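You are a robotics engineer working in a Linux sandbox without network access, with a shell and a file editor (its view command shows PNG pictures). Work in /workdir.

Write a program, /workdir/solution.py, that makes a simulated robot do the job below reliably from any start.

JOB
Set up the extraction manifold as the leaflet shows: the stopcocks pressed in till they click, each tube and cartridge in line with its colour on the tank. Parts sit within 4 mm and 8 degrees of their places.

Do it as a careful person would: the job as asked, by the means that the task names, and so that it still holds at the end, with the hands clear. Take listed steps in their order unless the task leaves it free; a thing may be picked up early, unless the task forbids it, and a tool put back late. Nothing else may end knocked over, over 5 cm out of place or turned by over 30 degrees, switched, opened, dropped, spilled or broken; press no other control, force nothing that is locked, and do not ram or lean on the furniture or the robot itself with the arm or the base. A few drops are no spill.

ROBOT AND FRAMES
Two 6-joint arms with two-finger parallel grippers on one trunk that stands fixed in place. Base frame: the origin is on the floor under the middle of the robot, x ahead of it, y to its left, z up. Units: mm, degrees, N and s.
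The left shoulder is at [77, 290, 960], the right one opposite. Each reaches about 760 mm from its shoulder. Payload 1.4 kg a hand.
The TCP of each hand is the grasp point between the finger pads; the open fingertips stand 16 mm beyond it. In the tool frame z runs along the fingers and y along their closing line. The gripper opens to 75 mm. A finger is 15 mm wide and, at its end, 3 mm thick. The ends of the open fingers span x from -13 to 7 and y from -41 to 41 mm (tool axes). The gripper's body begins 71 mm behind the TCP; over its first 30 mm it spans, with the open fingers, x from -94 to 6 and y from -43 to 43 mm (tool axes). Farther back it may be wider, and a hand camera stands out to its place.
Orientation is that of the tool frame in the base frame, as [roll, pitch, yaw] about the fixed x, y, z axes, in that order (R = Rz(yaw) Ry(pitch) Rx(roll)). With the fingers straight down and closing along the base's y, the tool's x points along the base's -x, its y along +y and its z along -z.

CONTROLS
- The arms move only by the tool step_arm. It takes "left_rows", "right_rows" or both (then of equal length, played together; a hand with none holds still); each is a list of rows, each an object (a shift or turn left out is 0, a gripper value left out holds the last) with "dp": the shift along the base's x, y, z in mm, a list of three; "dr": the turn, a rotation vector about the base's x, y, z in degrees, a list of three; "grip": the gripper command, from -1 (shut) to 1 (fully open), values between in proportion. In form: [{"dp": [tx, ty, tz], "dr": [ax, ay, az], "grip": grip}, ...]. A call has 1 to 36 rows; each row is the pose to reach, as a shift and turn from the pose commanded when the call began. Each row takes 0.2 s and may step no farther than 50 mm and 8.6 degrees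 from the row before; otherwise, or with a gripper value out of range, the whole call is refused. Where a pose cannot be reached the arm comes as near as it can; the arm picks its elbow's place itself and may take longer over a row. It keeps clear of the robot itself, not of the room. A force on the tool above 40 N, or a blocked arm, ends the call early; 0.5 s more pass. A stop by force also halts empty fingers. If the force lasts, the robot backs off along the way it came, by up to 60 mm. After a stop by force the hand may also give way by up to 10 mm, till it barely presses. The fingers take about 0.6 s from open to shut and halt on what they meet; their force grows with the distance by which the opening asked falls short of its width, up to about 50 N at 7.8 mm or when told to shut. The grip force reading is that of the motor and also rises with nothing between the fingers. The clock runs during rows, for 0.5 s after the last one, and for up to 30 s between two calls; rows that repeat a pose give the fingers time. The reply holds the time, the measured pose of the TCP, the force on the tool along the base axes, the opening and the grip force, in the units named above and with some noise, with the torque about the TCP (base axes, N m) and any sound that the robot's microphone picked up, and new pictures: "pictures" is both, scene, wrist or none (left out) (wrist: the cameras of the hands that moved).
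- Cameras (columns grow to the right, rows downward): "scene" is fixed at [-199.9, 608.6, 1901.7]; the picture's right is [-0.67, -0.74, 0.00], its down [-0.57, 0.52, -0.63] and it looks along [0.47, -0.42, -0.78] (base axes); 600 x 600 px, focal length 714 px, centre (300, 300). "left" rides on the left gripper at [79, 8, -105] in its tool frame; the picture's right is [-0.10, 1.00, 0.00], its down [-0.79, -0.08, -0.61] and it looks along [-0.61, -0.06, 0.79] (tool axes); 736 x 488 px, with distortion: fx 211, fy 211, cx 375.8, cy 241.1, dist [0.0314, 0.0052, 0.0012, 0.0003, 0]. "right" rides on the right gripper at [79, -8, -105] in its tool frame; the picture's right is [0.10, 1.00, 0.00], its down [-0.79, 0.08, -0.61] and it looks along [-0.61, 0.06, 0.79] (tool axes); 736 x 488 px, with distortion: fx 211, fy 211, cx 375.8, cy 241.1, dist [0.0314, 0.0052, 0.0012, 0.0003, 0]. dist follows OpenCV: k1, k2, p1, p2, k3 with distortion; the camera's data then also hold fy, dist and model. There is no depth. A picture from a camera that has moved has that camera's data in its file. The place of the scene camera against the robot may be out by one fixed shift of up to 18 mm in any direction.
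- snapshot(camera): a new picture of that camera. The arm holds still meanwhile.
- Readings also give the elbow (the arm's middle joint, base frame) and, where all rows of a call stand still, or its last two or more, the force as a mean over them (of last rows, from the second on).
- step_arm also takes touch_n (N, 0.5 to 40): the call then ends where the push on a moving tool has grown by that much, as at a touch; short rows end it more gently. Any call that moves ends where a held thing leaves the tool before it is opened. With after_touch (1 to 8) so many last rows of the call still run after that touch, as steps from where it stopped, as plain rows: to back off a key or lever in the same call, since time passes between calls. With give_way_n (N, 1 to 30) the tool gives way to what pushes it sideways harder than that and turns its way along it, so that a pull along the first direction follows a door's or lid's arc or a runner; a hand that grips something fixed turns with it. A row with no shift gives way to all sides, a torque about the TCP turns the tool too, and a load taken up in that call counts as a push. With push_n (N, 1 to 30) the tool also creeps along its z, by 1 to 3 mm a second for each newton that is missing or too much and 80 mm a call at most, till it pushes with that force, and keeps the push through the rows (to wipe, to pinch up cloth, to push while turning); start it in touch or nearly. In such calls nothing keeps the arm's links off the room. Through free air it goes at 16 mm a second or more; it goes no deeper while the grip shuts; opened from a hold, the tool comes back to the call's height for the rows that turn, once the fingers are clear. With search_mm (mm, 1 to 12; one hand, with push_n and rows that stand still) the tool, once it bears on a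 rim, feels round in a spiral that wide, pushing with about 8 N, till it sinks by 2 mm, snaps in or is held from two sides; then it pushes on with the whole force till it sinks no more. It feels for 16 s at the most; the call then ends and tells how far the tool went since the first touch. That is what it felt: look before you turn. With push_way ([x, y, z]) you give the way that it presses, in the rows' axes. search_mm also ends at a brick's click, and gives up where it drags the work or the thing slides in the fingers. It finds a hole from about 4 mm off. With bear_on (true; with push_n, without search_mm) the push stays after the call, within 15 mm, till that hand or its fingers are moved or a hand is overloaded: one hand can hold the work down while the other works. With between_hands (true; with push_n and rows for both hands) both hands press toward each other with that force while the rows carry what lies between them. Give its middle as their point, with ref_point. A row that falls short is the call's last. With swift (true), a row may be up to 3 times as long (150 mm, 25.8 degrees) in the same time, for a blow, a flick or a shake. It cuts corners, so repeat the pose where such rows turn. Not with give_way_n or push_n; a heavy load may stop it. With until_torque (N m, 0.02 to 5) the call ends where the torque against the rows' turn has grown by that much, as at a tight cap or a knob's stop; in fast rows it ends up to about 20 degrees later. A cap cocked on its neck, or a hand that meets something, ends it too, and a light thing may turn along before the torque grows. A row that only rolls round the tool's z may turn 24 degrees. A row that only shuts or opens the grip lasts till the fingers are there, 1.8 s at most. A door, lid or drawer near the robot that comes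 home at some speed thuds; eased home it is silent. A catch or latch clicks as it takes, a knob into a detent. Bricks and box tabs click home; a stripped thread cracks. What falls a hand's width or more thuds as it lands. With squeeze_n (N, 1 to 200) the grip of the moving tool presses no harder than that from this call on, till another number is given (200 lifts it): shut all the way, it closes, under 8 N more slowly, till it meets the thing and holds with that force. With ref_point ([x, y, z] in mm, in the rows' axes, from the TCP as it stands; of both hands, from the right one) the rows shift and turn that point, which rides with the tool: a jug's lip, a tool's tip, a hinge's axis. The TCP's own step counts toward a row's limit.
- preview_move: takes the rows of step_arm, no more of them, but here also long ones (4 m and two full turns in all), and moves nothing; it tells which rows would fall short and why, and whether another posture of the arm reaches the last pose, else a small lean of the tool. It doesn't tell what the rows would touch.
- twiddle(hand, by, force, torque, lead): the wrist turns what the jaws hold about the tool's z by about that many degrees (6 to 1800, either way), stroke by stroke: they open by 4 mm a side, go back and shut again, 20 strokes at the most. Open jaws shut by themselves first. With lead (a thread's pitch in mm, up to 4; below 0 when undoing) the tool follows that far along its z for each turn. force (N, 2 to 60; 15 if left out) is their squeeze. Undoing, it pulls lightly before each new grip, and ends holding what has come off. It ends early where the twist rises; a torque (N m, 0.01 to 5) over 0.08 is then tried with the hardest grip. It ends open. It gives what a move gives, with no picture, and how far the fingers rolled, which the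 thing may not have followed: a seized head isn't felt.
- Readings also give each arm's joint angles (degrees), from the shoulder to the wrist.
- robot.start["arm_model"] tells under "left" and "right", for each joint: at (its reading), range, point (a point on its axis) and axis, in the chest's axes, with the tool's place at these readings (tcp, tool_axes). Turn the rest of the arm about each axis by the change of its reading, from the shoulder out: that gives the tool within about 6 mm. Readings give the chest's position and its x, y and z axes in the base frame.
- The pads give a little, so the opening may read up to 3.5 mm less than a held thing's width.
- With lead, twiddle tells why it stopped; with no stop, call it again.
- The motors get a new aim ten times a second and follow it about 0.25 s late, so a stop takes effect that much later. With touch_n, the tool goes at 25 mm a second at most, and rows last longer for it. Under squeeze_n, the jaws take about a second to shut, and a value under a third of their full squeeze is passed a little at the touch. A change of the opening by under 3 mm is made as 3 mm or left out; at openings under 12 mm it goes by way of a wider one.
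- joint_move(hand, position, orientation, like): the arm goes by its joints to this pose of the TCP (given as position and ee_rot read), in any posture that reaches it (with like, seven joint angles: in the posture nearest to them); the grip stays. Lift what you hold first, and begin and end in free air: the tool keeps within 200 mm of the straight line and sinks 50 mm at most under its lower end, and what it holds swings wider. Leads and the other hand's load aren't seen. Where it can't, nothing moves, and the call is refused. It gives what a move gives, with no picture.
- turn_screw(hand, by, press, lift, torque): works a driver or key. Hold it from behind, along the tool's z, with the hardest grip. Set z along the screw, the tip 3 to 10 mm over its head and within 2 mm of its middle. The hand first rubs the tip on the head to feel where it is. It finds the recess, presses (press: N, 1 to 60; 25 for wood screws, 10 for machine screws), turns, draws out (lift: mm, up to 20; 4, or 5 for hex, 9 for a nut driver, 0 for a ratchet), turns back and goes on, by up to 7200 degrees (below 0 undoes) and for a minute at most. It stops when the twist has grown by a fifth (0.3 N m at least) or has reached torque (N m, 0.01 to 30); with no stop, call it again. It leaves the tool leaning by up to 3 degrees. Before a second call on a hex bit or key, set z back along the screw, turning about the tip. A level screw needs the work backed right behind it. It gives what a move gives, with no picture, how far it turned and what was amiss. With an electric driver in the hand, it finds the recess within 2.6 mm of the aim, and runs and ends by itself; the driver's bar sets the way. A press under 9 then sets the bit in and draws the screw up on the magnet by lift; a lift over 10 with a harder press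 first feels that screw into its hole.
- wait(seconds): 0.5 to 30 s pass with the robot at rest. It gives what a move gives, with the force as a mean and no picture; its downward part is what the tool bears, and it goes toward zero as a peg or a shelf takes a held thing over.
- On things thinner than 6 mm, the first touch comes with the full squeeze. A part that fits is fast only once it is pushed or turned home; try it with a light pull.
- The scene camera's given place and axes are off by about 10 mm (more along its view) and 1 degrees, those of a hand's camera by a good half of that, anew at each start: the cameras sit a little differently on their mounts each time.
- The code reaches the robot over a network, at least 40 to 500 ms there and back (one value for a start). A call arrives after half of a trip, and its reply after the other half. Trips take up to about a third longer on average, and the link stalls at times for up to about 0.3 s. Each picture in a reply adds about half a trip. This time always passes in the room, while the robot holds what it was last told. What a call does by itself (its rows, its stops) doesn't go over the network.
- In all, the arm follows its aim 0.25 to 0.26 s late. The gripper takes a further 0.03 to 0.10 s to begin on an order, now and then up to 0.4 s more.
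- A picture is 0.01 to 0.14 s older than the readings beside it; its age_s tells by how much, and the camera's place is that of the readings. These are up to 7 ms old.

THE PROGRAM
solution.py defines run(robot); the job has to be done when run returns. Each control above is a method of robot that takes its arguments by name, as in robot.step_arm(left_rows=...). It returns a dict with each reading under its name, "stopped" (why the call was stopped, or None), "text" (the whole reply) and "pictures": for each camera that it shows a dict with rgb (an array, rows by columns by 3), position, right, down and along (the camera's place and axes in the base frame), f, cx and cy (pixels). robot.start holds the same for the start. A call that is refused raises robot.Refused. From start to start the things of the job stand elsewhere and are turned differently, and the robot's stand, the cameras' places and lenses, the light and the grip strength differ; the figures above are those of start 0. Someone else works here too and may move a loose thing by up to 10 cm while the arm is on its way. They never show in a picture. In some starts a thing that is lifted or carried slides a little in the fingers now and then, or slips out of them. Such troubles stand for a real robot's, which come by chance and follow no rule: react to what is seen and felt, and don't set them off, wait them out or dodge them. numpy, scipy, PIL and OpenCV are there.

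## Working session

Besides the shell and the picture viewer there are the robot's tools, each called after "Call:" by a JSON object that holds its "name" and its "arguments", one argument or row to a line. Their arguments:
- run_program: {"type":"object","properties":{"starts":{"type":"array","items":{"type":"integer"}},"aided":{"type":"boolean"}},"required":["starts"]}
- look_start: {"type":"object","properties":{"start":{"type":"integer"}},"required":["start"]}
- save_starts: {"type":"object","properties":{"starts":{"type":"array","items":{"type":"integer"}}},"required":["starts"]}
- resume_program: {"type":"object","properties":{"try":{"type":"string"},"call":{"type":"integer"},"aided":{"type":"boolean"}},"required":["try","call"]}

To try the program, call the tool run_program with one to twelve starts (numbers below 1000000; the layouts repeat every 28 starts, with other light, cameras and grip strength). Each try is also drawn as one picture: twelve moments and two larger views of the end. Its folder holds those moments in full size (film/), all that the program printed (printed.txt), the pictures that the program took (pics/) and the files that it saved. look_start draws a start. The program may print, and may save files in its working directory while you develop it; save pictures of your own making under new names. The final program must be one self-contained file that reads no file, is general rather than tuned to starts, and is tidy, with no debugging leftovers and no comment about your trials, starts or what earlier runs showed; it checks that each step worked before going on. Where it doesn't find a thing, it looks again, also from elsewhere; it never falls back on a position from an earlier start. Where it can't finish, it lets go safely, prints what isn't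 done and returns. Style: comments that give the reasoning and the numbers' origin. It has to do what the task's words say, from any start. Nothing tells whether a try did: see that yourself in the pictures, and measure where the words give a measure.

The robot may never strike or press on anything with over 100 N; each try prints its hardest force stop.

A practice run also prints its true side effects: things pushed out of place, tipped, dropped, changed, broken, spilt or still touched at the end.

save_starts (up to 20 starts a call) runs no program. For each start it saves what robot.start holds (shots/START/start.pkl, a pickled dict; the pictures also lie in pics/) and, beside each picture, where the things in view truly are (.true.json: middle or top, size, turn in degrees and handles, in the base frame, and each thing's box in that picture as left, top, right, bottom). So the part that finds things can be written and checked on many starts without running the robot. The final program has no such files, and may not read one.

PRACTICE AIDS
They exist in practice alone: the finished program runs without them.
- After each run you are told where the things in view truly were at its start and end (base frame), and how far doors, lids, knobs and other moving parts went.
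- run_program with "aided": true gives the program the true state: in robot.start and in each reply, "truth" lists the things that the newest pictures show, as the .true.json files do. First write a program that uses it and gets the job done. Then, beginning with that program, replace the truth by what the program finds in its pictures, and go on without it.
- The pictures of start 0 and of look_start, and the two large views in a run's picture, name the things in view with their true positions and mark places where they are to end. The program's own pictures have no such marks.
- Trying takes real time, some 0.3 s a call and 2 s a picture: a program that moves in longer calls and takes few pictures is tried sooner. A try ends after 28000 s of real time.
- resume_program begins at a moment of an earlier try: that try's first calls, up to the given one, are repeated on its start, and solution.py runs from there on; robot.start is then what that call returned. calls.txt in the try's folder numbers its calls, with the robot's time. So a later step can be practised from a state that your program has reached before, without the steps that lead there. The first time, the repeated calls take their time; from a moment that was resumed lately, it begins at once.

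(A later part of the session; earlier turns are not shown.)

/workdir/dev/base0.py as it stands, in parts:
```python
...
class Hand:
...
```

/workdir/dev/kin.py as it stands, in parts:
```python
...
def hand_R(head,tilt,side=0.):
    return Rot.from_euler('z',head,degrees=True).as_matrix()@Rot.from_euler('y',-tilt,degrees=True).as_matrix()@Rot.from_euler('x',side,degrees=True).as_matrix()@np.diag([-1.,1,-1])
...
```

View /workdir/tmp/s0.png

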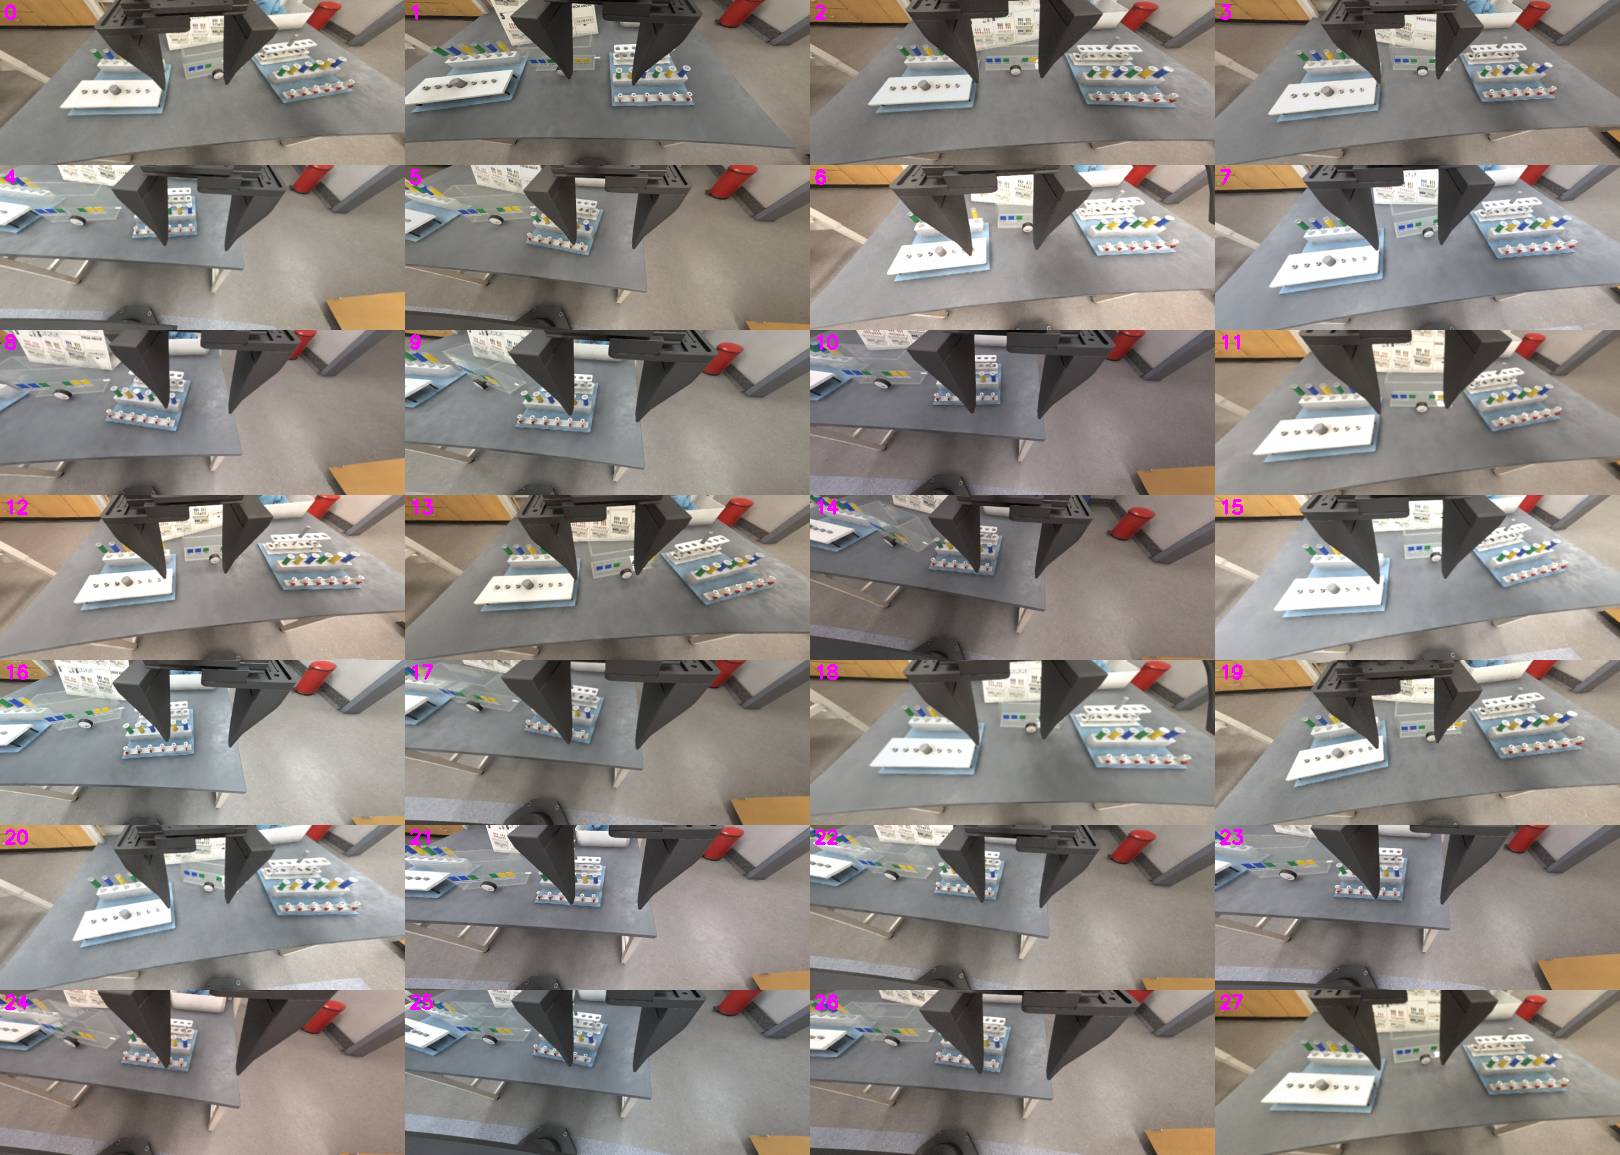

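```bash
cd /workdir && cat > dev/ex3.py <<'E'
def run(robot):
    log=[];t0=time.time()
    L=Hand(robot,'left',log);Rr=Hand(robot,'right',log)
    log.append(('start','',None,robot.start))
    def both(a,b,tag):
        rows={}
        for h,(p,head,tilt) in ((L,a),(Rr,b)):
            p=np.array(p,float);R=hand_R(head,tilt);d=p-h.cp;w=np.degrees(Rot.from_matrix(R@h.cR.T).as_rotvec())
            rows[h.n+'_rows']=[{'dp':(d*min(1,(i+1)/12)).tolist(),'dr':(w*min(1,(i+1)/12)).tolist()} for i in range(14)];h.cp,h.cR=p,R
        rep=robot.step_arm(**rows,pictures='wrist');log.append((tag,'',None,rep));L.last=Rr.last=rep
    try:
        both(((430,330,960),0,25),((430,-260,960),0,25),'a')
        both(((430,200,940),-25,25),((440,-370,900),15,15),'b')
        both(((470,440,900),0,15),((440,-100,940),30,30),'c')
        both(((520,350,920),10,40),((510,-220,900),-15,35),'d')
        both(((450,250,1000),0,40),((520,60,950),25,55),'e')
        h=Rr;fine=[]
        for ax in range(3):
            for s in [.5]*12+[-.5]*14:
                d=np.eye(3)[ax]*s;rep=robot.step_arm(right_rows=[{'dp':d.tolist()}]);h.cp=h.cp+d
                fine.append(np.r_[h.cp,rep['right_position'],rep['right_ee_rot'],rep['right_force'],rep['right_joint angles'],rep['time_s']])
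        rep=robot.wait(seconds=3);fine.append(np.r_[h.cp,rep['right_position'],rep['right_ee_rot'],rep['right_force'],rep['right_joint angles'],rep['time_s']])
        np.save('fine.npy',fine)
    finally:
        print('real',time.time()-t0)
        pickle.dump(log,open('log.pkl','wb'))
E
cat dev/kin.py dev/base0.py dev/ex3.py > solution.py
```

```text
(no output)
```

Call:
{"name": "run_program", "arguments": {
  "starts": [1,4,9,10,11,14,18,19,21,24,25,27],
  "aided": true
}}

```text
start 1: the program ran to its end; ended at 90 s after 84 calls; force stops 0; side effects: none; picture: runs/005_start1/film.png
truly, at the start (base frame, mm): manifold tank middle [529.0, 29.0, 802.0], turned -89.0 degrees; manifold rack middle [554.0, -263.0, 803.0], turned -88.0 degrees; manifold lid middle [416.0, 339.0, 780.0], turned -83.0 degrees; collection tube middle [547.0, 295.0, 798.0], turned -83.0 degrees; collection tube middle [532.0, 414.0, 798.0], turned -83.0 degrees; collection tube middle [527.0, 454.0, 798.0], turned -83.0 degrees; collection tube middle [542.0, 335.0, 798.0], turned -83.0 degrees; collection tube middle [552.0, 255.0, 798.0], turned -83.0 degrees; collection tube middle [537.0, 374.0, 798.0], turned -83.0 degrees; extraction cartridge middle [444.0, -246.0, 785.0], turned -88.0 degrees; extraction cartridge middle [447.0, -366.0, 785.0], turned -88.0 degrees; extraction cartridge middle [445.0, -286.0, 785.0], turned -88.0 degrees; extraction cartridge middle [442.0, -166.0, 785.0], turned -88.0 degrees; extraction cartridge middle [443.0, -206.0, 785.0], turned -88.0 degrees; extraction cartridge middle [446.0, -326.0, 785.0], turned -88.0 degrees; stopcock middle [373.0, -168.0, 768.0], turned -88.0 degrees
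truly, at the end (base frame, mm): manifold tank middle [529.0, 29.0, 802.0], turned -89.0 degrees; manifold rack middle [554.0, -263.0, 803.0], turned -88.0 degrees; manifold lid middle [416.0, 339.0, 780.0], turned -83.0 degrees; collection tube middle [547.0, 295.0, 798.0], turned -83.0 degrees; collection tube middle [532.0, 414.0, 798.0], turned -83.0 degrees; collection tube middle [527.0, 454.0, 798.0], turned -83.0 degrees; collection tube middle [542.0, 335.0, 798.0], turned -83.0 degrees; collection tube middle [552.0, 255.0, 798.0], turned -83.0 degrees; collection tube middle [537.0, 374.0, 798.0], turned -83.0 degrees; extraction cartridge middle [444.0, -246.0, 785.0], turned -88.0 degrees; extraction cartridge middle [447.0, -366.0, 785.0], turned -88.0 degrees; extraction cartridge middle [445.0, -286.0, 785.0], turned -88.0 degrees; extraction cartridge middle [442.0, -166.0, 785.0], turned -88.0 degrees; extraction cartridge middle [443.0, -206.0, 785.0], turned -88.0 degrees; extraction cartridge middle [446.0, -326.0, 785.0], turned -88.0 degrees; stopcock middle [373.0, -168.0, 768.0], turned -88.0 degrees
real 62.66894054412842

start 4: the program ran to its end; ended at 82 s after 84 calls; force stops 0; side effects: none; picture: runs/005_start4/film.png
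truly, at the start (base frame, mm): manifold tank middle [505.0, 6.0, 802.0], turned -81.0 degrees; manifold rack middle [615.0, -305.0, 803.0], turned -82.0 degrees; manifold lid middle [467.0, 332.0, 780.0], turned -96.0 degrees; collection tube middle [585.0, 259.0, 798.0], turned -96.0 degrees; collection tube middle [598.0, 378.0, 798.0], turned -96.0 degrees; collection tube middle [602.0, 418.0, 798.0], turned -96.0 degrees; collection tube middle [589.0, 299.0, 798.0], turned -96.0 degrees; collection tube middle [581.0, 219.0, 798.0], turned -96.0 degrees; collection tube middle [593.0, 338.0, 798.0], turned -96.0 degrees; extraction cartridge middle [504.0, -300.0, 785.0], turned -82.0 degrees; extraction cartridge middle [520.0, -419.0, 785.0], turned -82.0 degrees; extraction cartridge middle [509.0, -340.0, 785.0], turned -82.0 degrees; extraction cartridge middle [493.0, -221.0, 785.0], turned -82.0 degrees; extraction cartridge middle [498.0, -261.0, 785.0], turned -82.0 degrees; extraction cartridge middle [515.0, -380.0, 785.0], turned -82.0 degrees; stopcock middle [424.0, -231.0, 768.0], turned -82.0 degrees
truly, at the end (base frame, mm): manifold tank middle [505.0, 6.0, 802.0], turned -81.0 degrees; manifold rack middle [615.0, -305.0, 803.0], turned -82.0 degrees; manifold lid middle [467.0, 332.0, 780.0], turned -96.0 degrees; collection tube middle [585.0, 259.0, 798.0], turned -96.0 degrees; collection tube middle [598.0, 378.0, 798.0], turned -96.0 degrees; collection tube middle [602.0, 418.0, 798.0], turned -96.0 degrees; collection tube middle [589.0, 299.0, 798.0], turned -96.0 degrees; collection tube middle [581.0, 219.0, 798.0], turned -96.0 degrees; collection tube middle [593.0, 338.0, 798.0], turned -96.0 degrees; collection tube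 board middle [517.0, 327.0, 764.0], turned -96.0 degrees; manifold leaflet middle [832.0, 81.0, 873.0], turned -95.0 degrees; cartridge board middle [541.0, -315.0, 762.0], turned -82.0 degrees
real 63.26789307594299

start 9: the program ran to its end; ended at 103 s after 84 calls; force stops 0; side effects: none; picture: runs/005_start9/film.png
truly, at the start (base frame, mm): manifold tank middle [535.0, 48.0, 802.0], turned -109.0 degrees; manifold rack middle [539.0, -271.0, 803.0], turned -88.0 degrees; manifold lid middle [425.0, 361.0, 780.0], turned -88.0 degrees; collection tube middle [553.0, 306.0, 798.0], turned -88.0 degrees; collection tube middle [548.0, 426.0, 798.0], turned -88.0 degrees; collection tube middle [547.0, 466.0, 798.0], turned -88.0 degrees; collection tube middle [551.0, 346.0, 798.0], turned -88.0 degrees; collection tube middle [554.0, 266.0, 798.0], turned -88.0 degrees; collection tube middle [550.0, 386.0, 798.0], turned -88.0 degrees; extraction cartridge middle [429.0, -255.0, 785.0], turned -88.0 degrees; extraction cartridge middle [433.0, -375.0, 785.0], turned -88.0 degrees; extraction cartridge middle [430.0, -295.0, 785.0], turned -88.0 degrees; extraction cartridge middle [426.0, -175.0, 785.0], turned -88.0 degrees; extraction cartridge middle [427.0, -215.0, 785.0], turned -88.0 degrees; extraction cartridge middle [432.0, -335.0, 785.0], turned -88.0 degrees; stopcock middle [357.0, -178.0, 768.0], turned -88.0 degrees
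truly, at the end (base frame, mm): manifold tank middle [535.0, 48.0, 802.0], turned -109.0 degrees; manifold rack middle [539.0, -271.0, 803.0], turned -88.0 degrees; manifold lid middle [425.0, 361.0, 780.0], turned -88.0 degrees; collection tube middle [553.0, 306.0, 798.0], turned -88.0 degrees; collection tube middle [548.0, 426.0, 798.0], turned -88.0 degrees; collection tube middle [547.0, 466.0, 798.0], turned -88.0 degrees; collection tube middle [551.0, 346.0, 798.0], turned -88.0 degrees; collection tube middle [554.0, 266.0, 798.0], turned -88.0 degrees; collection tube middle [550.0, 386.0, 798.0], turned -88.0 degrees; extraction cartridge middle [426.0, -175.0, 785.0], turned -88.0 degrees; stopcock middle [358.0, -218.0, 768.0], turned -88.0 degrees; stopcock middle [360.0, -258.0, 768.0], turned -88.0 degrees; stopcock middle [361.0, -298.0, 768.0], turned -88.0 degrees; stopcock middle [363.0, -338.0, 768.0], turned -88.0 degrees; stopcock middle [364.0, -377.0, 768.0], turned -88.0 degrees; collection tube board middle [475.0, 363.0, 764.0], turned -88.0 degrees
real 71.59493207931519

start 10: the program ran to its end; ended at 84 s after 84 calls; force stops 0; side effects: none; picture: runs/005_start10/film.png
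truly, at the start (base frame, mm): manifold tank middle [528.0, 43.0, 802.0], turned -86.0 degrees; manifold rack middle [618.0, -268.0, 803.0], turned -84.0 degrees; manifold lid middle [464.0, 364.0, 780.0], turned -94.0 degrees; collection tube middle [584.0, 295.0, 798.0], turned -94.0 degrees; collection tube middle [593.0, 415.0, 798.0], turned -94.0 degrees; collection tube middle [596.0, 455.0, 798.0], turned -94.0 degrees; collection tube middle [587.0, 335.0, 798.0], turned -94.0 degrees; collection tube middle [581.0, 255.0, 798.0], turned -94.0 degrees; collection tube middle [590.0, 375.0, 798.0], turned -94.0 degrees; extraction cartridge middle [506.0, -259.0, 785.0], turned -84.0 degrees; extraction cartridge middle [518.0, -379.0, 785.0], turned -84.0 degrees; extraction cartridge middle [510.0, -299.0, 785.0], turned -84.0 degrees; extraction cartridge middle [498.0, -180.0, 785.0], turned -84.0 degrees; extraction cartridge middle [502.0, -219.0, 785.0], turned -84.0 degrees; extraction cartridge middle [514.0, -339.0, 785.0], turned -84.0 degrees; stopcock middle [430.0, -187.0, 768.0], turned -84.0 degrees
truly, at the end (base frame, mm): manifold tank middle [528.0, 43.0, 802.0], turned -86.0 degrees; manifold rack middle [618.0, -268.0, 803.0], turned -84.0 degrees; manifold lid middle [464.0, 364.0, 780.0], turned -94.0 degrees; collection tube middle [584.0, 295.0, 798.0], turned -94.0 degrees; collection tube middle [593.0, 415.0, 798.0], turned -94.0 degrees; collection tube middle [596.0, 455.0, 798.0], turned -94.0 degrees; collection tube middle [587.0, 335.0, 798.0], turned -94.0 degrees; collection tube middle [581.0, 255.0, 798.0], turned -94.0 degrees; collection tube middle [590.0, 375.0, 798.0], turned -94.0 degrees; extraction cartridge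 middle [506.0, -259.0, 785.0], turned -84.0 degrees; extraction cartridge middle [518.0, -379.0, 785.0], turned -84.0 degrees; extraction cartridge middle [510.0, -299.0, 785.0], turned -84.0 degrees; extraction cartridge middle [498.0, -180.0, 785.0], turned -84.0 degrees; extraction cartridge middle [502.0, -219.0, 785.0], turned -84.0 degrees; extraction cartridge middle [514.0, -339.0, 785.0], turned -84.0 degrees; stopcock middle [430.0, -187.0, 768.0], turned -84.0 degrees
real 63.68856191635132

start 11: the program ran to its end; ended at 81 s after 84 calls; force stops 0; side effects: none; picture: runs/005_start11/film.png
truly, at the start (base frame, mm): manifold tank middle [514.0, 59.0, 802.0], turned -97.0 degrees; manifold rack middle [568.0, -244.0, 803.0], turned -84.0 degrees; manifold lid middle [403.0, 368.0, 780.0], turned -92.0 degrees; collection tube middle [526.0, 303.0, 798.0], turned -92.0 degrees; collection tube middle [531.0, 423.0, 798.0], turned -92.0 degrees; collection tube middle [532.0, 463.0, 798.0], turned -92.0 degrees; collection tube middle [527.0, 343.0, 798.0], turned -92.0 degrees; collection tube middle [524.0, 263.0, 798.0], turned -92.0 degrees; collection tube middle [529.0, 383.0, 798.0], turned -92.0 degrees; extraction cartridge middle [457.0, -234.0, 785.0], turned -84.0 degrees; extraction cartridge middle [469.0, -354.0, 785.0], turned -84.0 degrees; extraction cartridge middle [461.0, -274.0, 785.0], turned -84.0 degrees; extraction cartridge middle [449.0, -155.0, 785.0], turned -84.0 degrees; extraction cartridge middle [453.0, -194.0, 785.0], turned -84.0 degrees; extraction cartridge middle [465.0, -314.0, 785.0], turned -84.0 degrees; stopcock middle [381.0, -161.0, 768.0], turned -84.0 degrees
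truly, at the end (base frame, mm): manifold tank middle [514.0, 59.0, 802.0], turned -97.0 degrees; manifold rack middle [568.0, -244.0, 803.0], turned -84.0 degrees; manifold lid middle [403.0, 368.0, 780.0], turned -92.0 degrees; collection tube middle [526.0, 303.0, 798.0], turned -92.0 degrees; collection tube middle [531.0, 423.0, 798.0], turned -92.0 degrees; collection tube middle [532.0, 463.0, 798.0], turned -92.0 degrees; collection tube middle [527.0, 343.0, 798.0], turned -92.0 degrees; collection tube middle [524.0, 263.0, 798.0], turned -92.0 degrees; collection tube middle [529.0, 383.0, 798.0], turned -92.0 degrees; extraction cartridge middle [457.0, -234.0, 785.0], turned -84.0 degrees; extraction cartridge middle [469.0, -354.0, 785.0], turned -84.0 degrees; extraction cartridge middle [461.0, -274.0, 785.0], turned -84.0 degrees; extraction cartridge middle [453.0, -194.0, 785.0], turned -84.0 degrees; extraction cartridge middle [465.0, -314.0, 785.0], turned -84.0 degrees; stopcock middle [396.0, -321.0, 768.0], turned -84.0 degrees; stopcock middle [400.0, -360.0, 768.0], turned -84.0 degrees
real 64.20474314689636

start 14: the program ran to its end; ended at 88 s after 84 calls; force stops 0; side effects: none; picture: runs/005_start14/film.png
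truly, at the start (base frame, mm): manifold tank middle [522.0, 55.0, 802.0], turned -108.0 degrees; manifold rack middle [595.0, -240.0, 803.0], turned -86.0 degrees; manifold lid middle [471.0, 378.0, 780.0], turned -95.0 degrees; collection tube middle [590.0, 307.0, 798.0], turned -95.0 degrees; collection tube middle [601.0, 427.0, 798.0], turned -95.0 degrees; collection tube middle [604.0, 467.0, 798.0], turned -95.0 degrees; collection tube middle [593.0, 347.0, 798.0], turned -95.0 degrees; collection tube middle [586.0, 268.0, 798.0], turned -95.0 degrees; collection tube middle [597.0, 387.0, 798.0], turned -95.0 degrees; extraction cartridge middle [484.0, -228.0, 785.0], turned -86.0 degrees; extraction cartridge middle [492.0, -348.0, 785.0], turned -86.0 degrees; extraction cartridge middle [486.0, -268.0, 785.0], turned -86.0 degrees; extraction cartridge middle [478.0, -148.0, 785.0], turned -86.0 degrees; extraction cartridge middle [481.0, -188.0, 785.0], turned -86.0 degrees; extraction cartridge middle [489.0, -308.0, 785.0], turned -86.0 degrees; stopcock middle [409.0, -153.0, 768.0], turned -86.0 degrees
truly, at the end (base frame, mm): manifold tank middle [522.0, 55.0, 802.0], turned -108.0 degrees; manifold rack middle [595.0, -240.0, 803.0], turned -86.0 degrees; manifold lid middle [471.0, 378.0, 780.0], turned -95.0 degrees; collection tube middle [590.0, 307.0, 798.0], turned -95.0 degrees; collection tube middle [601.0, 427.0, 798.0], turned -95.0 degrees; collection tube middle [604.0, 467.0, 798.0], turned -95.0 degrees; collection tube middle [593.0, 347.0, 798.0], turned -95.0 degrees; collection tube middle [586.0, 268.0, 798.0], turned -95.0 degrees; collection tube middle [597.0, 387.0, 798.0], turned -95.0 degrees; extraction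 cartridge middle [478.0, -148.0, 785.0], turned -86.0 degrees; extraction cartridge middle [481.0, -188.0, 785.0], turned -86.0 degrees; stopcock middle [409.0, -153.0, 768.0], turned -86.0 degrees; stopcock middle [412.0, -193.0, 768.0], turned -86.0 degrees; stopcock middle [415.0, -233.0, 768.0], turned -86.0 degrees; stopcock middle [418.0, -273.0, 768.0], turned -86.0 degrees; stopcock middle [420.0, -312.0, 768.0], turned -86.0 degrees
real 71.14755392074585

start 18: the program ran to its end; ended at 91 s after 84 calls; force stops 0; side effects: none; picture: runs/005_start18/film.png
truly, at the start (base frame, mm): manifold tank middle [551.0, 31.0, 802.0], turned -93.0 degrees; manifold rack middle [551.0, -266.0, 803.0], turned -91.0 degrees; manifold lid middle [404.0, 375.0, 780.0], turned -93.0 degrees; collection tube middle [526.0, 309.0, 798.0], turned -93.0 degrees; collection tube middle [532.0, 429.0, 798.0], turned -93.0 degrees; collection tube middle [534.0, 469.0, 798.0], turned -93.0 degrees; collection tube middle [528.0, 349.0, 798.0], turned -93.0 degrees; collection tube middle [524.0, 269.0, 798.0], turned -93.0 degrees; collection tube middle [530.0, 389.0, 798.0], turned -93.0 degrees; extraction cartridge middle [442.0, -244.0, 785.0], turned -91.0 degrees; extraction cartridge middle [440.0, -364.0, 785.0], turned -91.0 degrees; extraction cartridge middle [441.0, -284.0, 785.0], turned -91.0 degrees; extraction cartridge middle [443.0, -164.0, 785.0], turned -91.0 degrees; extraction cartridge middle [442.0, -204.0, 785.0], turned -91.0 degrees; extraction cartridge middle [441.0, -324.0, 785.0], turned -91.0 degrees; stopcock middle [374.0, -164.0, 768.0], turned -91.0 degrees
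truly, at the end (base frame, mm): manifold tank middle [551.0, 31.0, 802.0], turned -93.0 degrees; manifold rack middle [551.0, -266.0, 803.0], turned -91.0 degrees; manifold lid middle [404.0, 375.0, 780.0], turned -93.0 degrees; collection tube middle [526.0, 309.0, 798.0], turned -93.0 degrees; collection tube middle [532.0, 429.0, 798.0], turned -93.0 degrees; collection tube middle [534.0, 469.0, 798.0], turned -93.0 degrees; collection tube middle [528.0, 349.0, 798.0], turned -93.0 degrees; collection tube middle [524.0, 269.0, 798.0], turned -93.0 degrees; collection tube middle [530.0, 389.0, 798.0], turned -93.0 degrees; extraction cartridge middle [442.0, -244.0, 785.0], turned -91.0 degrees; extraction cartridge middle [440.0, -364.0, 785.0], turned -91.0 degrees; extraction cartridge middle [441.0, -284.0, 785.0], turned -91.0 degrees; extraction cartridge middle [443.0, -164.0, 785.0], turned -91.0 degrees; extraction cartridge middle [442.0, -204.0, 785.0], turned -91.0 degrees; extraction cartridge middle [441.0, -324.0, 785.0], turned -91.0 degrees; stopcock middle [374.0, -164.0, 768.0], turned -91.0 degrees
real 65.03113913536072

start 19: the program ran to its end; ended at 101 s after 84 calls; force stops 0; side effects: none; picture: runs/005_start19/film.png
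truly, at the start (base frame, mm): manifold tank middle [506.0, 39.0, 802.0], turned -93.0 degrees; manifold rack middle [557.0, -271.0, 803.0], turned -88.0 degrees; manifold lid middle [417.0, 356.0, 780.0], turned -85.0 degrees; collection tube middle [547.0, 308.0, 798.0], turned -85.0 degrees; collection tube middle [536.0, 428.0, 798.0], turned -85.0 degrees; collection tube middle [532.0, 467.0, 798.0], turned -85.0 degrees; collection tube middle [544.0, 348.0, 798.0], turned -85.0 degrees; collection tube middle [551.0, 268.0, 798.0], turned -85.0 degrees; collection tube middle [540.0, 388.0, 798.0], turned -85.0 degrees; extraction cartridge middle [446.0, -254.0, 785.0], turned -88.0 degrees; extraction cartridge middle [450.0, -374.0, 785.0], turned -88.0 degrees; extraction cartridge middle [448.0, -294.0, 785.0], turned -88.0 degrees; extraction cartridge middle [444.0, -174.0, 785.0], turned -88.0 degrees; extraction cartridge middle [445.0, -214.0, 785.0], turned -88.0 degrees; extraction cartridge middle [449.0, -334.0, 785.0], turned -88.0 degrees; stopcock middle [375.0, -176.0, 768.0], turned -88.0 degrees
truly, at the end (base frame, mm): manifold tank middle [506.0, 39.0, 802.0], turned -93.0 degrees; manifold rack middle [557.0, -271.0, 803.0], turned -88.0 degrees; manifold lid middle [417.0, 356.0, 780.0], turned -85.0 degrees; collection tube middle [547.0, 308.0, 798.0], turned -85.0 degrees; collection tube middle [536.0, 428.0, 798.0], turned -85.0 degrees; collection tube middle [532.0, 467.0, 798.0], turned -85.0 degrees; collection tube middle [544.0, 348.0, 798.0], turned -85.0 degrees; collection tube middle [551.0, 268.0, 798.0], turned -85.0 degrees; collection tube middle [540.0, 388.0, 798.0], turned -85.0 degrees; extraction cartridge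 middle [446.0, -254.0, 785.0], turned -88.0 degrees; extraction cartridge middle [450.0, -374.0, 785.0], turned -88.0 degrees; extraction cartridge middle [448.0, -294.0, 785.0], turned -88.0 degrees; extraction cartridge middle [444.0, -174.0, 785.0], turned -88.0 degrees; extraction cartridge middle [445.0, -214.0, 785.0], turned -88.0 degrees; extraction cartridge middle [449.0, -334.0, 785.0], turned -88.0 degrees; stopcock middle [375.0, -176.0, 768.0], turned -88.0 degrees
real 68.25541949272156

start 21: the program ran to its end; ended at 94 s after 84 calls; force stops 0; side effects: none; picture: runs/005_start21/film.png
truly, at the start (base frame, mm): manifold tank middle [507.0, 6.0, 802.0], turned -78.0 degrees; manifold rack middle [604.0, -312.0, 803.0], turned -90.0 degrees; manifold lid middle [461.0, 317.0, 780.0], turned -90.0 degrees; collection tube middle [586.0, 257.0, 798.0], turned -90.0 degrees; collection tube middle [586.0, 377.0, 798.0], turned -90.0 degrees; collection tube middle [586.0, 417.0, 798.0], turned -90.0 degrees; collection tube middle [586.0, 297.0, 798.0], turned -90.0 degrees; collection tube middle [586.0, 217.0, 798.0], turned -90.0 degrees; collection tube middle [586.0, 337.0, 798.0], turned -90.0 degrees; extraction cartridge middle [494.0, -292.0, 785.0], turned -90.0 degrees; extraction cartridge middle [493.0, -412.0, 785.0], turned -90.0 degrees; extraction cartridge middle [494.0, -332.0, 785.0], turned -90.0 degrees; extraction cartridge middle [494.0, -212.0, 785.0], turned -90.0 degrees; extraction cartridge middle [494.0, -252.0, 785.0], turned -90.0 degrees; extraction cartridge middle [494.0, -372.0, 785.0], turned -90.0 degrees; stopcock middle [425.0, -212.0, 768.0], turned -90.0 degrees
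truly, at the end (base frame, mm): manifold tank middle [507.0, 6.0, 802.0], turned -78.0 degrees; manifold rack middle [604.0, -312.0, 803.0], turned -90.0 degrees; manifold lid middle [461.0, 317.0, 780.0], turned -90.0 degrees; collection tube middle [586.0, 257.0, 798.0], turned -90.0 degrees; collection tube middle [586.0, 377.0, 798.0], turned -90.0 degrees; collection tube middle [586.0, 417.0, 798.0], turned -90.0 degrees; collection tube middle [586.0, 297.0, 798.0], turned -90.0 degrees; collection tube middle [586.0, 217.0, 798.0], turned -90.0 degrees; collection tube middle [586.0, 337.0, 798.0], turned -90.0 degrees; extraction cartridge middle [494.0, -212.0, 785.0], turned -90.0 degrees; stopcock middle [425.0, -292.0, 768.0], turned -90.0 degrees; stopcock middle [425.0, -332.0, 768.0], turned -90.0 degrees; stopcock middle [425.0, -372.0, 768.0], turned -90.0 degrees; stopcock middle [424.0, -412.0, 768.0], turned -90.0 degrees; collection tube board middle [511.0, 317.0, 764.0], turned -90.0 degrees; manifold leaflet middle [829.0, -9.0, 873.0], turned -92.0 degrees
real 74.1218991279602

start 24: the program ran to its end; ended at 89 s after 84 calls; force stops 0; side effects: none; picture: runs/005_start24/film.png
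truly, at the start (base frame, mm): manifold tank middle [503.0, 53.0, 802.0], turned -97.0 degrees; manifold rack middle [604.0, -266.0, 803.0], turned -89.0 degrees; manifold lid middle [456.0, 355.0, 780.0], turned -88.0 degrees; collection tube middle [583.0, 299.0, 798.0], turned -88.0 degrees; collection tube middle [579.0, 419.0, 798.0], turned -88.0 degrees; collection tube middle [577.0, 459.0, 798.0], turned -88.0 degrees; collection tube middle [581.0, 339.0, 798.0], turned -88.0 degrees; collection tube middle [584.0, 259.0, 798.0], turned -88.0 degrees; collection tube middle [580.0, 379.0, 798.0], turned -88.0 degrees; extraction cartridge middle [494.0, -247.0, 785.0], turned -89.0 degrees; extraction cartridge middle [495.0, -367.0, 785.0], turned -89.0 degrees; extraction cartridge middle [495.0, -287.0, 785.0], turned -89.0 degrees; extraction cartridge middle [493.0, -167.0, 785.0], turned -89.0 degrees; extraction cartridge middle [494.0, -207.0, 785.0], turned -89.0 degrees; extraction cartridge middle [495.0, -327.0, 785.0], turned -89.0 degrees; stopcock middle [424.0, -168.0, 768.0], turned -89.0 degrees
truly, at the end (base frame, mm): manifold tank middle [503.0, 53.0, 802.0], turned -97.0 degrees; manifold rack middle [604.0, -266.0, 803.0], turned -89.0 degrees; manifold lid middle [456.0, 355.0, 780.0], turned -88.0 degrees; collection tube middle [583.0, 299.0, 798.0], turned -88.0 degrees; collection tube middle [579.0, 419.0, 798.0], turned -88.0 degrees; collection tube middle [577.0, 459.0, 798.0], turned -88.0 degrees; collection tube middle [581.0, 339.0, 798.0], turned -88.0 degrees; collection tube middle [584.0, 259.0, 798.0], turned -88.0 degrees; collection tube middle [580.0, 379.0, 798.0], turned -88.0 degrees; extraction cartridge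 middle [494.0, -247.0, 785.0], turned -89.0 degrees; extraction cartridge middle [495.0, -367.0, 785.0], turned -89.0 degrees; extraction cartridge middle [495.0, -287.0, 785.0], turned -89.0 degrees; extraction cartridge middle [493.0, -167.0, 785.0], turned -89.0 degrees; extraction cartridge middle [494.0, -207.0, 785.0], turned -89.0 degrees; extraction cartridge middle [495.0, -327.0, 785.0], turned -89.0 degrees; stopcock middle [424.0, -168.0, 768.0], turned -89.0 degrees
real 66.6787006855011

start 25: the program ran to its end; ended at 81 s after 84 calls; force stops 0; side effects: none; picture: runs/005_start25/film.png
truly, at the start (base frame, mm): manifold tank middle [516.0, 60.0, 802.0], turned -87.0 degrees; manifold rack middle [610.0, -264.0, 803.0], turned -97.0 degrees; manifold lid middle [463.0, 379.0, 780.0], turned -102.0 degrees; collection tube middle [574.0, 295.0, 798.0], turned -102.0 degrees; collection tube middle [598.0, 412.0, 798.0], turned -102.0 degrees; collection tube middle [606.0, 451.0, 798.0], turned -102.0 degrees; collection tube middle [582.0, 334.0, 798.0], turned -102.0 degrees; collection tube middle [565.0, 255.0, 798.0], turned -102.0 degrees; collection tube middle [590.0, 373.0, 798.0], turned -102.0 degrees; extraction cartridge middle [503.0, -231.0, 785.0], turned -97.0 degrees; extraction cartridge middle [489.0, -350.0, 785.0], turned -97.0 degrees; extraction cartridge middle [498.0, -271.0, 785.0], turned -97.0 degrees; extraction cartridge middle [512.0, -152.0, 785.0], turned -97.0 degrees; extraction cartridge middle [507.0, -191.0, 785.0], turned -97.0 degrees; extraction cartridge middle [494.0, -311.0, 785.0], turned -97.0 degrees; stopcock middle [443.0, -144.0, 768.0], turned -97.0 degrees
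truly, at the end (base frame, mm): manifold tank middle [516.0, 60.0, 802.0], turned -87.0 degrees; manifold rack middle [610.0, -264.0, 803.0], turned -97.0 degrees; manifold lid middle [463.0, 379.0, 780.0], turned -102.0 degrees; collection tube middle [574.0, 295.0, 798.0], turned -102.0 degrees; collection tube middle [598.0, 412.0, 798.0], turned -102.0 degrees; collection tube middle [606.0, 451.0, 798.0], turned -102.0 degrees; collection tube middle [582.0, 334.0, 798.0], turned -102.0 degrees; collection tube middle [565.0, 255.0, 798.0], turned -102.0 degrees; collection tube middle [590.0, 373.0, 798.0], turned -102.0 degrees; extraction cartridge middle [503.0, -231.0, 785.0], turned -97.0 degrees; extraction cartridge middle [489.0, -350.0, 785.0], turned -97.0 degrees; extraction cartridge middle [498.0, -271.0, 785.0], turned -97.0 degrees; extraction cartridge middle [512.0, -152.0, 785.0], turned -97.0 degrees; extraction cartridge middle [507.0, -191.0, 785.0], turned -97.0 degrees; extraction cartridge middle [494.0, -311.0, 785.0], turned -97.0 degrees; stopcock middle [443.0, -144.0, 768.0], turned -97.0 degrees
real 66.68999314308167

start 27: the program ran to its end; ended at 105 s after 84 calls; force stops 0; side effects: none; picture: runs/005_start27/film.png
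truly, at the start (base frame, mm): manifold tank middle [547.0, 53.0, 802.0], turned -85.0 degrees; manifold rack middle [540.0, -253.0, 803.0], turned -92.0 degrees; manifold lid middle [403.0, 377.0, 780.0], turned -99.0 degrees; collection tube middle [517.0, 299.0, 798.0], turned -99.0 degrees; collection tube middle [536.0, 418.0, 798.0], turned -99.0 degrees; collection tube middle [542.0, 457.0, 798.0], turned -99.0 degrees; collection tube middle [523.0, 339.0, 798.0], turned -99.0 degrees; collection tube middle [511.0, 259.0, 798.0], turned -99.0 degrees; collection tube middle [530.0, 378.0, 798.0], turned -99.0 degrees; extraction cartridge middle [430.0, -230.0, 785.0], turned -92.0 degrees; extraction cartridge middle [427.0, -350.0, 785.0], turned -92.0 degrees; extraction cartridge middle [429.0, -270.0, 785.0], turned -92.0 degrees; extraction cartridge middle [433.0, -150.0, 785.0], turned -92.0 degrees; extraction cartridge middle [431.0, -190.0, 785.0], turned -92.0 degrees; extraction cartridge middle [428.0, -310.0, 785.0], turned -92.0 degrees; stopcock middle [364.0, -148.0, 768.0], turned -92.0 degrees
truly, at the end (base frame, mm): manifold tank middle [547.0, 53.0, 802.0], turned -85.0 degrees; manifold rack middle [540.0, -253.0, 803.0], turned -92.0 degrees; manifold lid middle [403.0, 377.0, 780.0], turned -99.0 degrees; collection tube middle [517.0, 299.0, 798.0], turned -99.0 degrees; collection tube middle [536.0, 418.0, 798.0], turned -99.0 degrees; collection tube middle [542.0, 457.0, 798.0], turned -99.0 degrees; collection tube middle [523.0, 339.0, 798.0], turned -99.0 degrees; collection tube middle [511.0, 259.0, 798.0], turned -99.0 degrees; collection tube middle [530.0, 378.0, 798.0], turned -99.0 degrees; extraction cartridge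 middle [430.0, -230.0, 785.0], turned -92.0 degrees; extraction cartridge middle [427.0, -350.0, 785.0], turned -92.0 degrees; extraction cartridge middle [429.0, -270.0, 785.0], turned -92.0 degrees; extraction cartridge middle [433.0, -150.0, 785.0], turned -92.0 degrees; extraction cartridge middle [431.0, -190.0, 785.0], turned -92.0 degrees; extraction cartridge middle [428.0, -310.0, 785.0], turned -92.0 degrees; stopcock middle [364.0, -148.0, 768.0], turned -92.0 degrees
real 78.47764539718628
```

```bash
cd /workdir && cat > tmp/f.py <<'E'
import numpy as np
np.set_printoptions(precision=1,suppress=True,linewidth=220)
for k in (1,9):
    F=np.load(f'runs/005_start{k}/fine.npy')
    for ax in range(3):
        G=F[ax*26:ax*26+26]
        print(k,'axis',ax);print(' cmd',G[:,ax]-F[0,ax]);
        for j in range(3): print('  r',j,G[:,3+j]-F[0,j])
        print('  F',G[:,9+ax])
    print(F[-2:,3:6],F[-1,-1]-F[-2,-1],np.diff(F[:5,-1]))
E
python tmp/f.py
```

```text
1 axis 0
 cmd [ 0.   0.5  1.   1.5  2.   2.5  3.   3.5  4.   4.5  5.   5.5  5.   4.5  4.   3.5  3.   2.5  2.   1.5  1.   0.5  0.  -0.5 -1.  -1.5]
  r 0 [-0.3 -0.3  0.2  0.2  1.   1.9  2.8  3.4  4.   4.5  4.5  5.8  5.4  4.5  4.5  3.8  2.9  2.9  2.   2.   1.9  0.5  0.4 -0.2 -0.5 -1.7]
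  r 1 [-0.7 -0.7 -0.9 -0.9 -0.9 -1.1 -0.5  0.1  0.  -0.2 -0.2  0.3  0.2 -0.3 -0.2  0.2  0.7  0.7  0.1  0.1  0.1 -1.  -1.  -1.4 -0.9  0.1]
  r 2 [ 1.   0.9  0.3  0.3 -0.7  0.2  0.8  0.8  0.5  0.4  0.4  1.2  0.3 -1.  -1.1 -1.  -1.8 -1.8 -1.1 -1.6 -1.4 -1.9 -1.9 -2.6 -2.5 -3.1]
  F [-0.1 -0.5 -2.9 -2.3 -4.1 -2.8 -3.1 -2.7 -3.8 -2.8 -2.4 -2.3  1.1  2.1 -0.5  2.2  2.6  2.1  3.4  2.5  2.1  3.5  3.   2.   2.6  3.1]
1 axis 1
 cmd [ 0.5  1.   1.5  2.   2.5  3.   3.5  4.   4.5  5.   5.5  6.   5.5  5.   4.5  4.   3.5  3.   2.5  2.   1.5  1.   0.5  0.  -0.5 -1. ]
  r 0 [-1.7 -2.2 -2.2 -1.7 -2.4 -2.4 -1.2 -1.6 -1.6 -1.3 -1.  -0.9 -0.9 -0.8 -1.3 -1.3 -1.3 -1.4 -1.7 -1.8 -2.5 -2.5 -1.9 -2.1 -2.1 -2.4]
  r 1 [ 0.1  0.8  0.9  1.6  2.3  2.3  3.7  4.1  4.5  5.4  6.1  6.1  6.1  6.1  4.9  4.9  4.9  4.7  3.4  3.4  2.4  2.3  1.2  0.3  0.3 -0.9]
  r 2 [-3.1 -2.7 -2.6 -1.6 -1.9 -1.7  0.9  0.9  1.3  2.2  1.9  2.   1.9  1.9  0.3  0.2  0.2  0.1 -1.  -1.1 -1.6 -1.9 -2.3 -2.8 -2.8 -3.3]
  F [ 2.9  0.3  0.9 -1.2 -1.9 -0.6 -2.8 -2.8 -1.9 -2.4 -2.2 -2.6 -1.8 -1.8  1.  -0.3  1.4  0.6  1.9  2.2  3.8  2.8  2.5  2.2  1.9  2.6]
1 axis 2
 cmd [ 0.5  1.   1.5  2.   2.5  3.   3.5  4.   4.5  5.   5.5  6.   5.5  5.   4.5  4.   3.5  3.   2.5  2.   1.5  1.   0.5  0.  -0.5 -1. ]
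  r 0 [-2.  -2.  -2.1 -2.1 -1.6 -1.2 -1.2 -0.8 -0.7 -1.2 -1.2 -1.2 -1.2 -1.2 -0.9 -1.  -1.  -2.  -1.4 -2.1 -2.1 -2.7 -2.7 -2.4 -2.1 -2.1]
  r 1 [-1.  -1.1 -0.8 -0.8 -0.9 -0.6 -0.6 -0.2 -0.5 -0.4 -0.4 -0.4 -0.4 -0.5 -0.9 -1.  -1.  -0.6 -1.3 -1.5 -1.5 -1.9 -1.8 -1.6 -1.5 -1.5]
  r 2 [-2.2 -2.1 -0.2 -0.1  0.4  1.9  1.9  3.5  3.6  4.9  4.9  4.9  5.   5.   4.6  4.5  4.4  3.4  3.3  2.3  2.1  0.1  0.3  0.4  0.1  0. ]
  F [-0.1 -0.9 -0.8 -1.2 -0.9 -0.7 -0.1 -1.3 -0.9 -1.   0.  -1.4 -0.3 -0.4  0.2 -0.6 -0.2  1.   0.3 -0.4  0.4 -0.3 -0.4  0.4  0.9  1.3]
[[518.4  58.5 950. ]
 [518.4  58.5 949.8]] 3.5999999999999943 [0.8 0.9 0.9 0.9]
9 axis 0
 cmd [ 0.   0.5  1.   1.5  2.   2.5  3.   3.5  4.   4.5  5.   5.5  5.   4.5  4.   3.5  3.   2.5  2.   1.5  1.   0.5  0.  -0.5 -1.  -1.5]
  r 0 [-1.7 -1.6 -1.   0.4  0.7  2.2  2.2  2.3  3.9  3.9  4.6  5.5  5.6  4.7  4.1  4.   3.2  2.8  2.8  1.3  0.7  0.5 -0.7 -1.  -1.1 -1.1]
  r 1 [-0.9 -0.9 -0.7  0.3  0.  -0.3 -0.2 -0.2 -0.4 -0.4 -0.2 -0.1 -0.1 -0.3  0.4  0.4 -0.4  0.1  0.   0.3  0.8  0.6  0.1 -0.5 -0.5 -0.5]
  r 2 [-0.1  0.  -0.6  0.9  0.7  0.2  0.2  0.3  0.8  0.9  0.8  0.8  0.9  0.3  0.2  0.2 -2.3 -1.9 -1.8 -3.3 -3.1 -2.6 -2.4 -1.9 -2.  -2. ]
  F [-2.4 -3.  -2.6 -2.9 -1.9 -3.2 -3.  -2.  -2.5 -2.7 -3.  -3.3 -3.3  0.6  0.7  1.4 -1.1  0.5  2.7  3.2  1.7  2.8  2.1  2.7  2.4  2.2]
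9 axis 1
 cmd [ 0.5  1.   1.5  2.   2.5  3.   3.5  4.   4.5  5.   5.5  6.   5.5  5.   4.5  4.   3.5  3.   2.5  2.   1.5  1.   0.5  0.  -0.5 -1. ]
  r 0 [-2.1 -2.1 -2.4 -2.3 -2.6 -2.6 -2.4 -2.4 -2.4 -2.7 -2.7 -1.9 -1.9 -1.9 -1.8 -1.6 -1.5 -1.5 -1.5 -1.5 -2.6 -2.6 -2.9 -3.  -2.8 -2.9]
  r 1 [ 0.3  0.3  0.9  0.9  1.8  1.9  2.9  2.9  3.   4.2  4.2  5.5  5.5  5.6  5.3  4.8  3.3  3.3  3.3  3.2  1.7  1.7  0.5  0.5 -0.6 -1. ]
  r 2 [-2.6 -2.6 -2.1 -1.9 -1.7 -1.6 -0.6 -0.5 -0.6 -0.6 -0.5  0.8  0.8  0.8  0.8  0.4 -0.4 -0.5 -0.5 -0.5 -2.8 -2.6 -3.  -3.1 -2.7 -3.7]
  F [ 2.1  1.9 -1.2 -1.1 -1.1 -0.5 -2.8 -2.1 -2.1 -2.7 -2.6 -2.6 -2.  -3.2  0.   1.   1.3  0.7  1.3  1.6 -0.1  1.1  2.3  3.   3.5  2.7]
9 axis 2
 cmd [ 0.5  1.   1.5  2.   2.5  3.   3.5  4.   4.5  5.   5.5  6.   5.5  5.   4.5  4.   3.5  3.   2.5  2.   1.5  1.   0.5  0.  -0.5 -1. ]
  r 0 [-2.9 -2.  -2.5 -1.7 -1.8 -0.7 -0.8 -1.  -0.9 -1.3 -0.7 -0.6 -0.6 -0.8 -0.7 -1.  -0.9 -1.6 -1.6 -2.4 -2.5 -2.5 -2.5 -2.5 -2.5 -2.7]
  r 1 [-1.4 -1.8 -1.3 -1.3 -1.4 -0.8 -1.3 -0.9 -1.3 -1.  -0.3 -0.3 -0.2 -0.4 -0.5 -0.3 -0.4 -1.9 -1.8 -2.3 -2.1 -1.8 -1.8 -1.8 -1.9 -1.7]
  r 2 [-2.1 -2.  -1.3 -0.6  0.1  2.3  3.7  3.5  4.1  4.   6.   6.1  6.2  5.7  5.5  5.5  5.   2.7  2.2  0.4  0.3  0.2  0.2  0.2 -0.8 -0.8]
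  F [-0.5 -1.1 -1.2 -1.4 -1.3 -0.8 -0.1 -0.4  0.5 -1.6 -1.  -1.5 -0.9 -0.9 -0.4  0.2  0.2  0.1  0.6  0.4 -0.5  0.3  0.2  0.5  0.4  0.3]
[[517.8  58.3 949.2]
 [517.9  58.3 949.1]] 3.799999999999997 [1.1 1.  1.  1. ]
```

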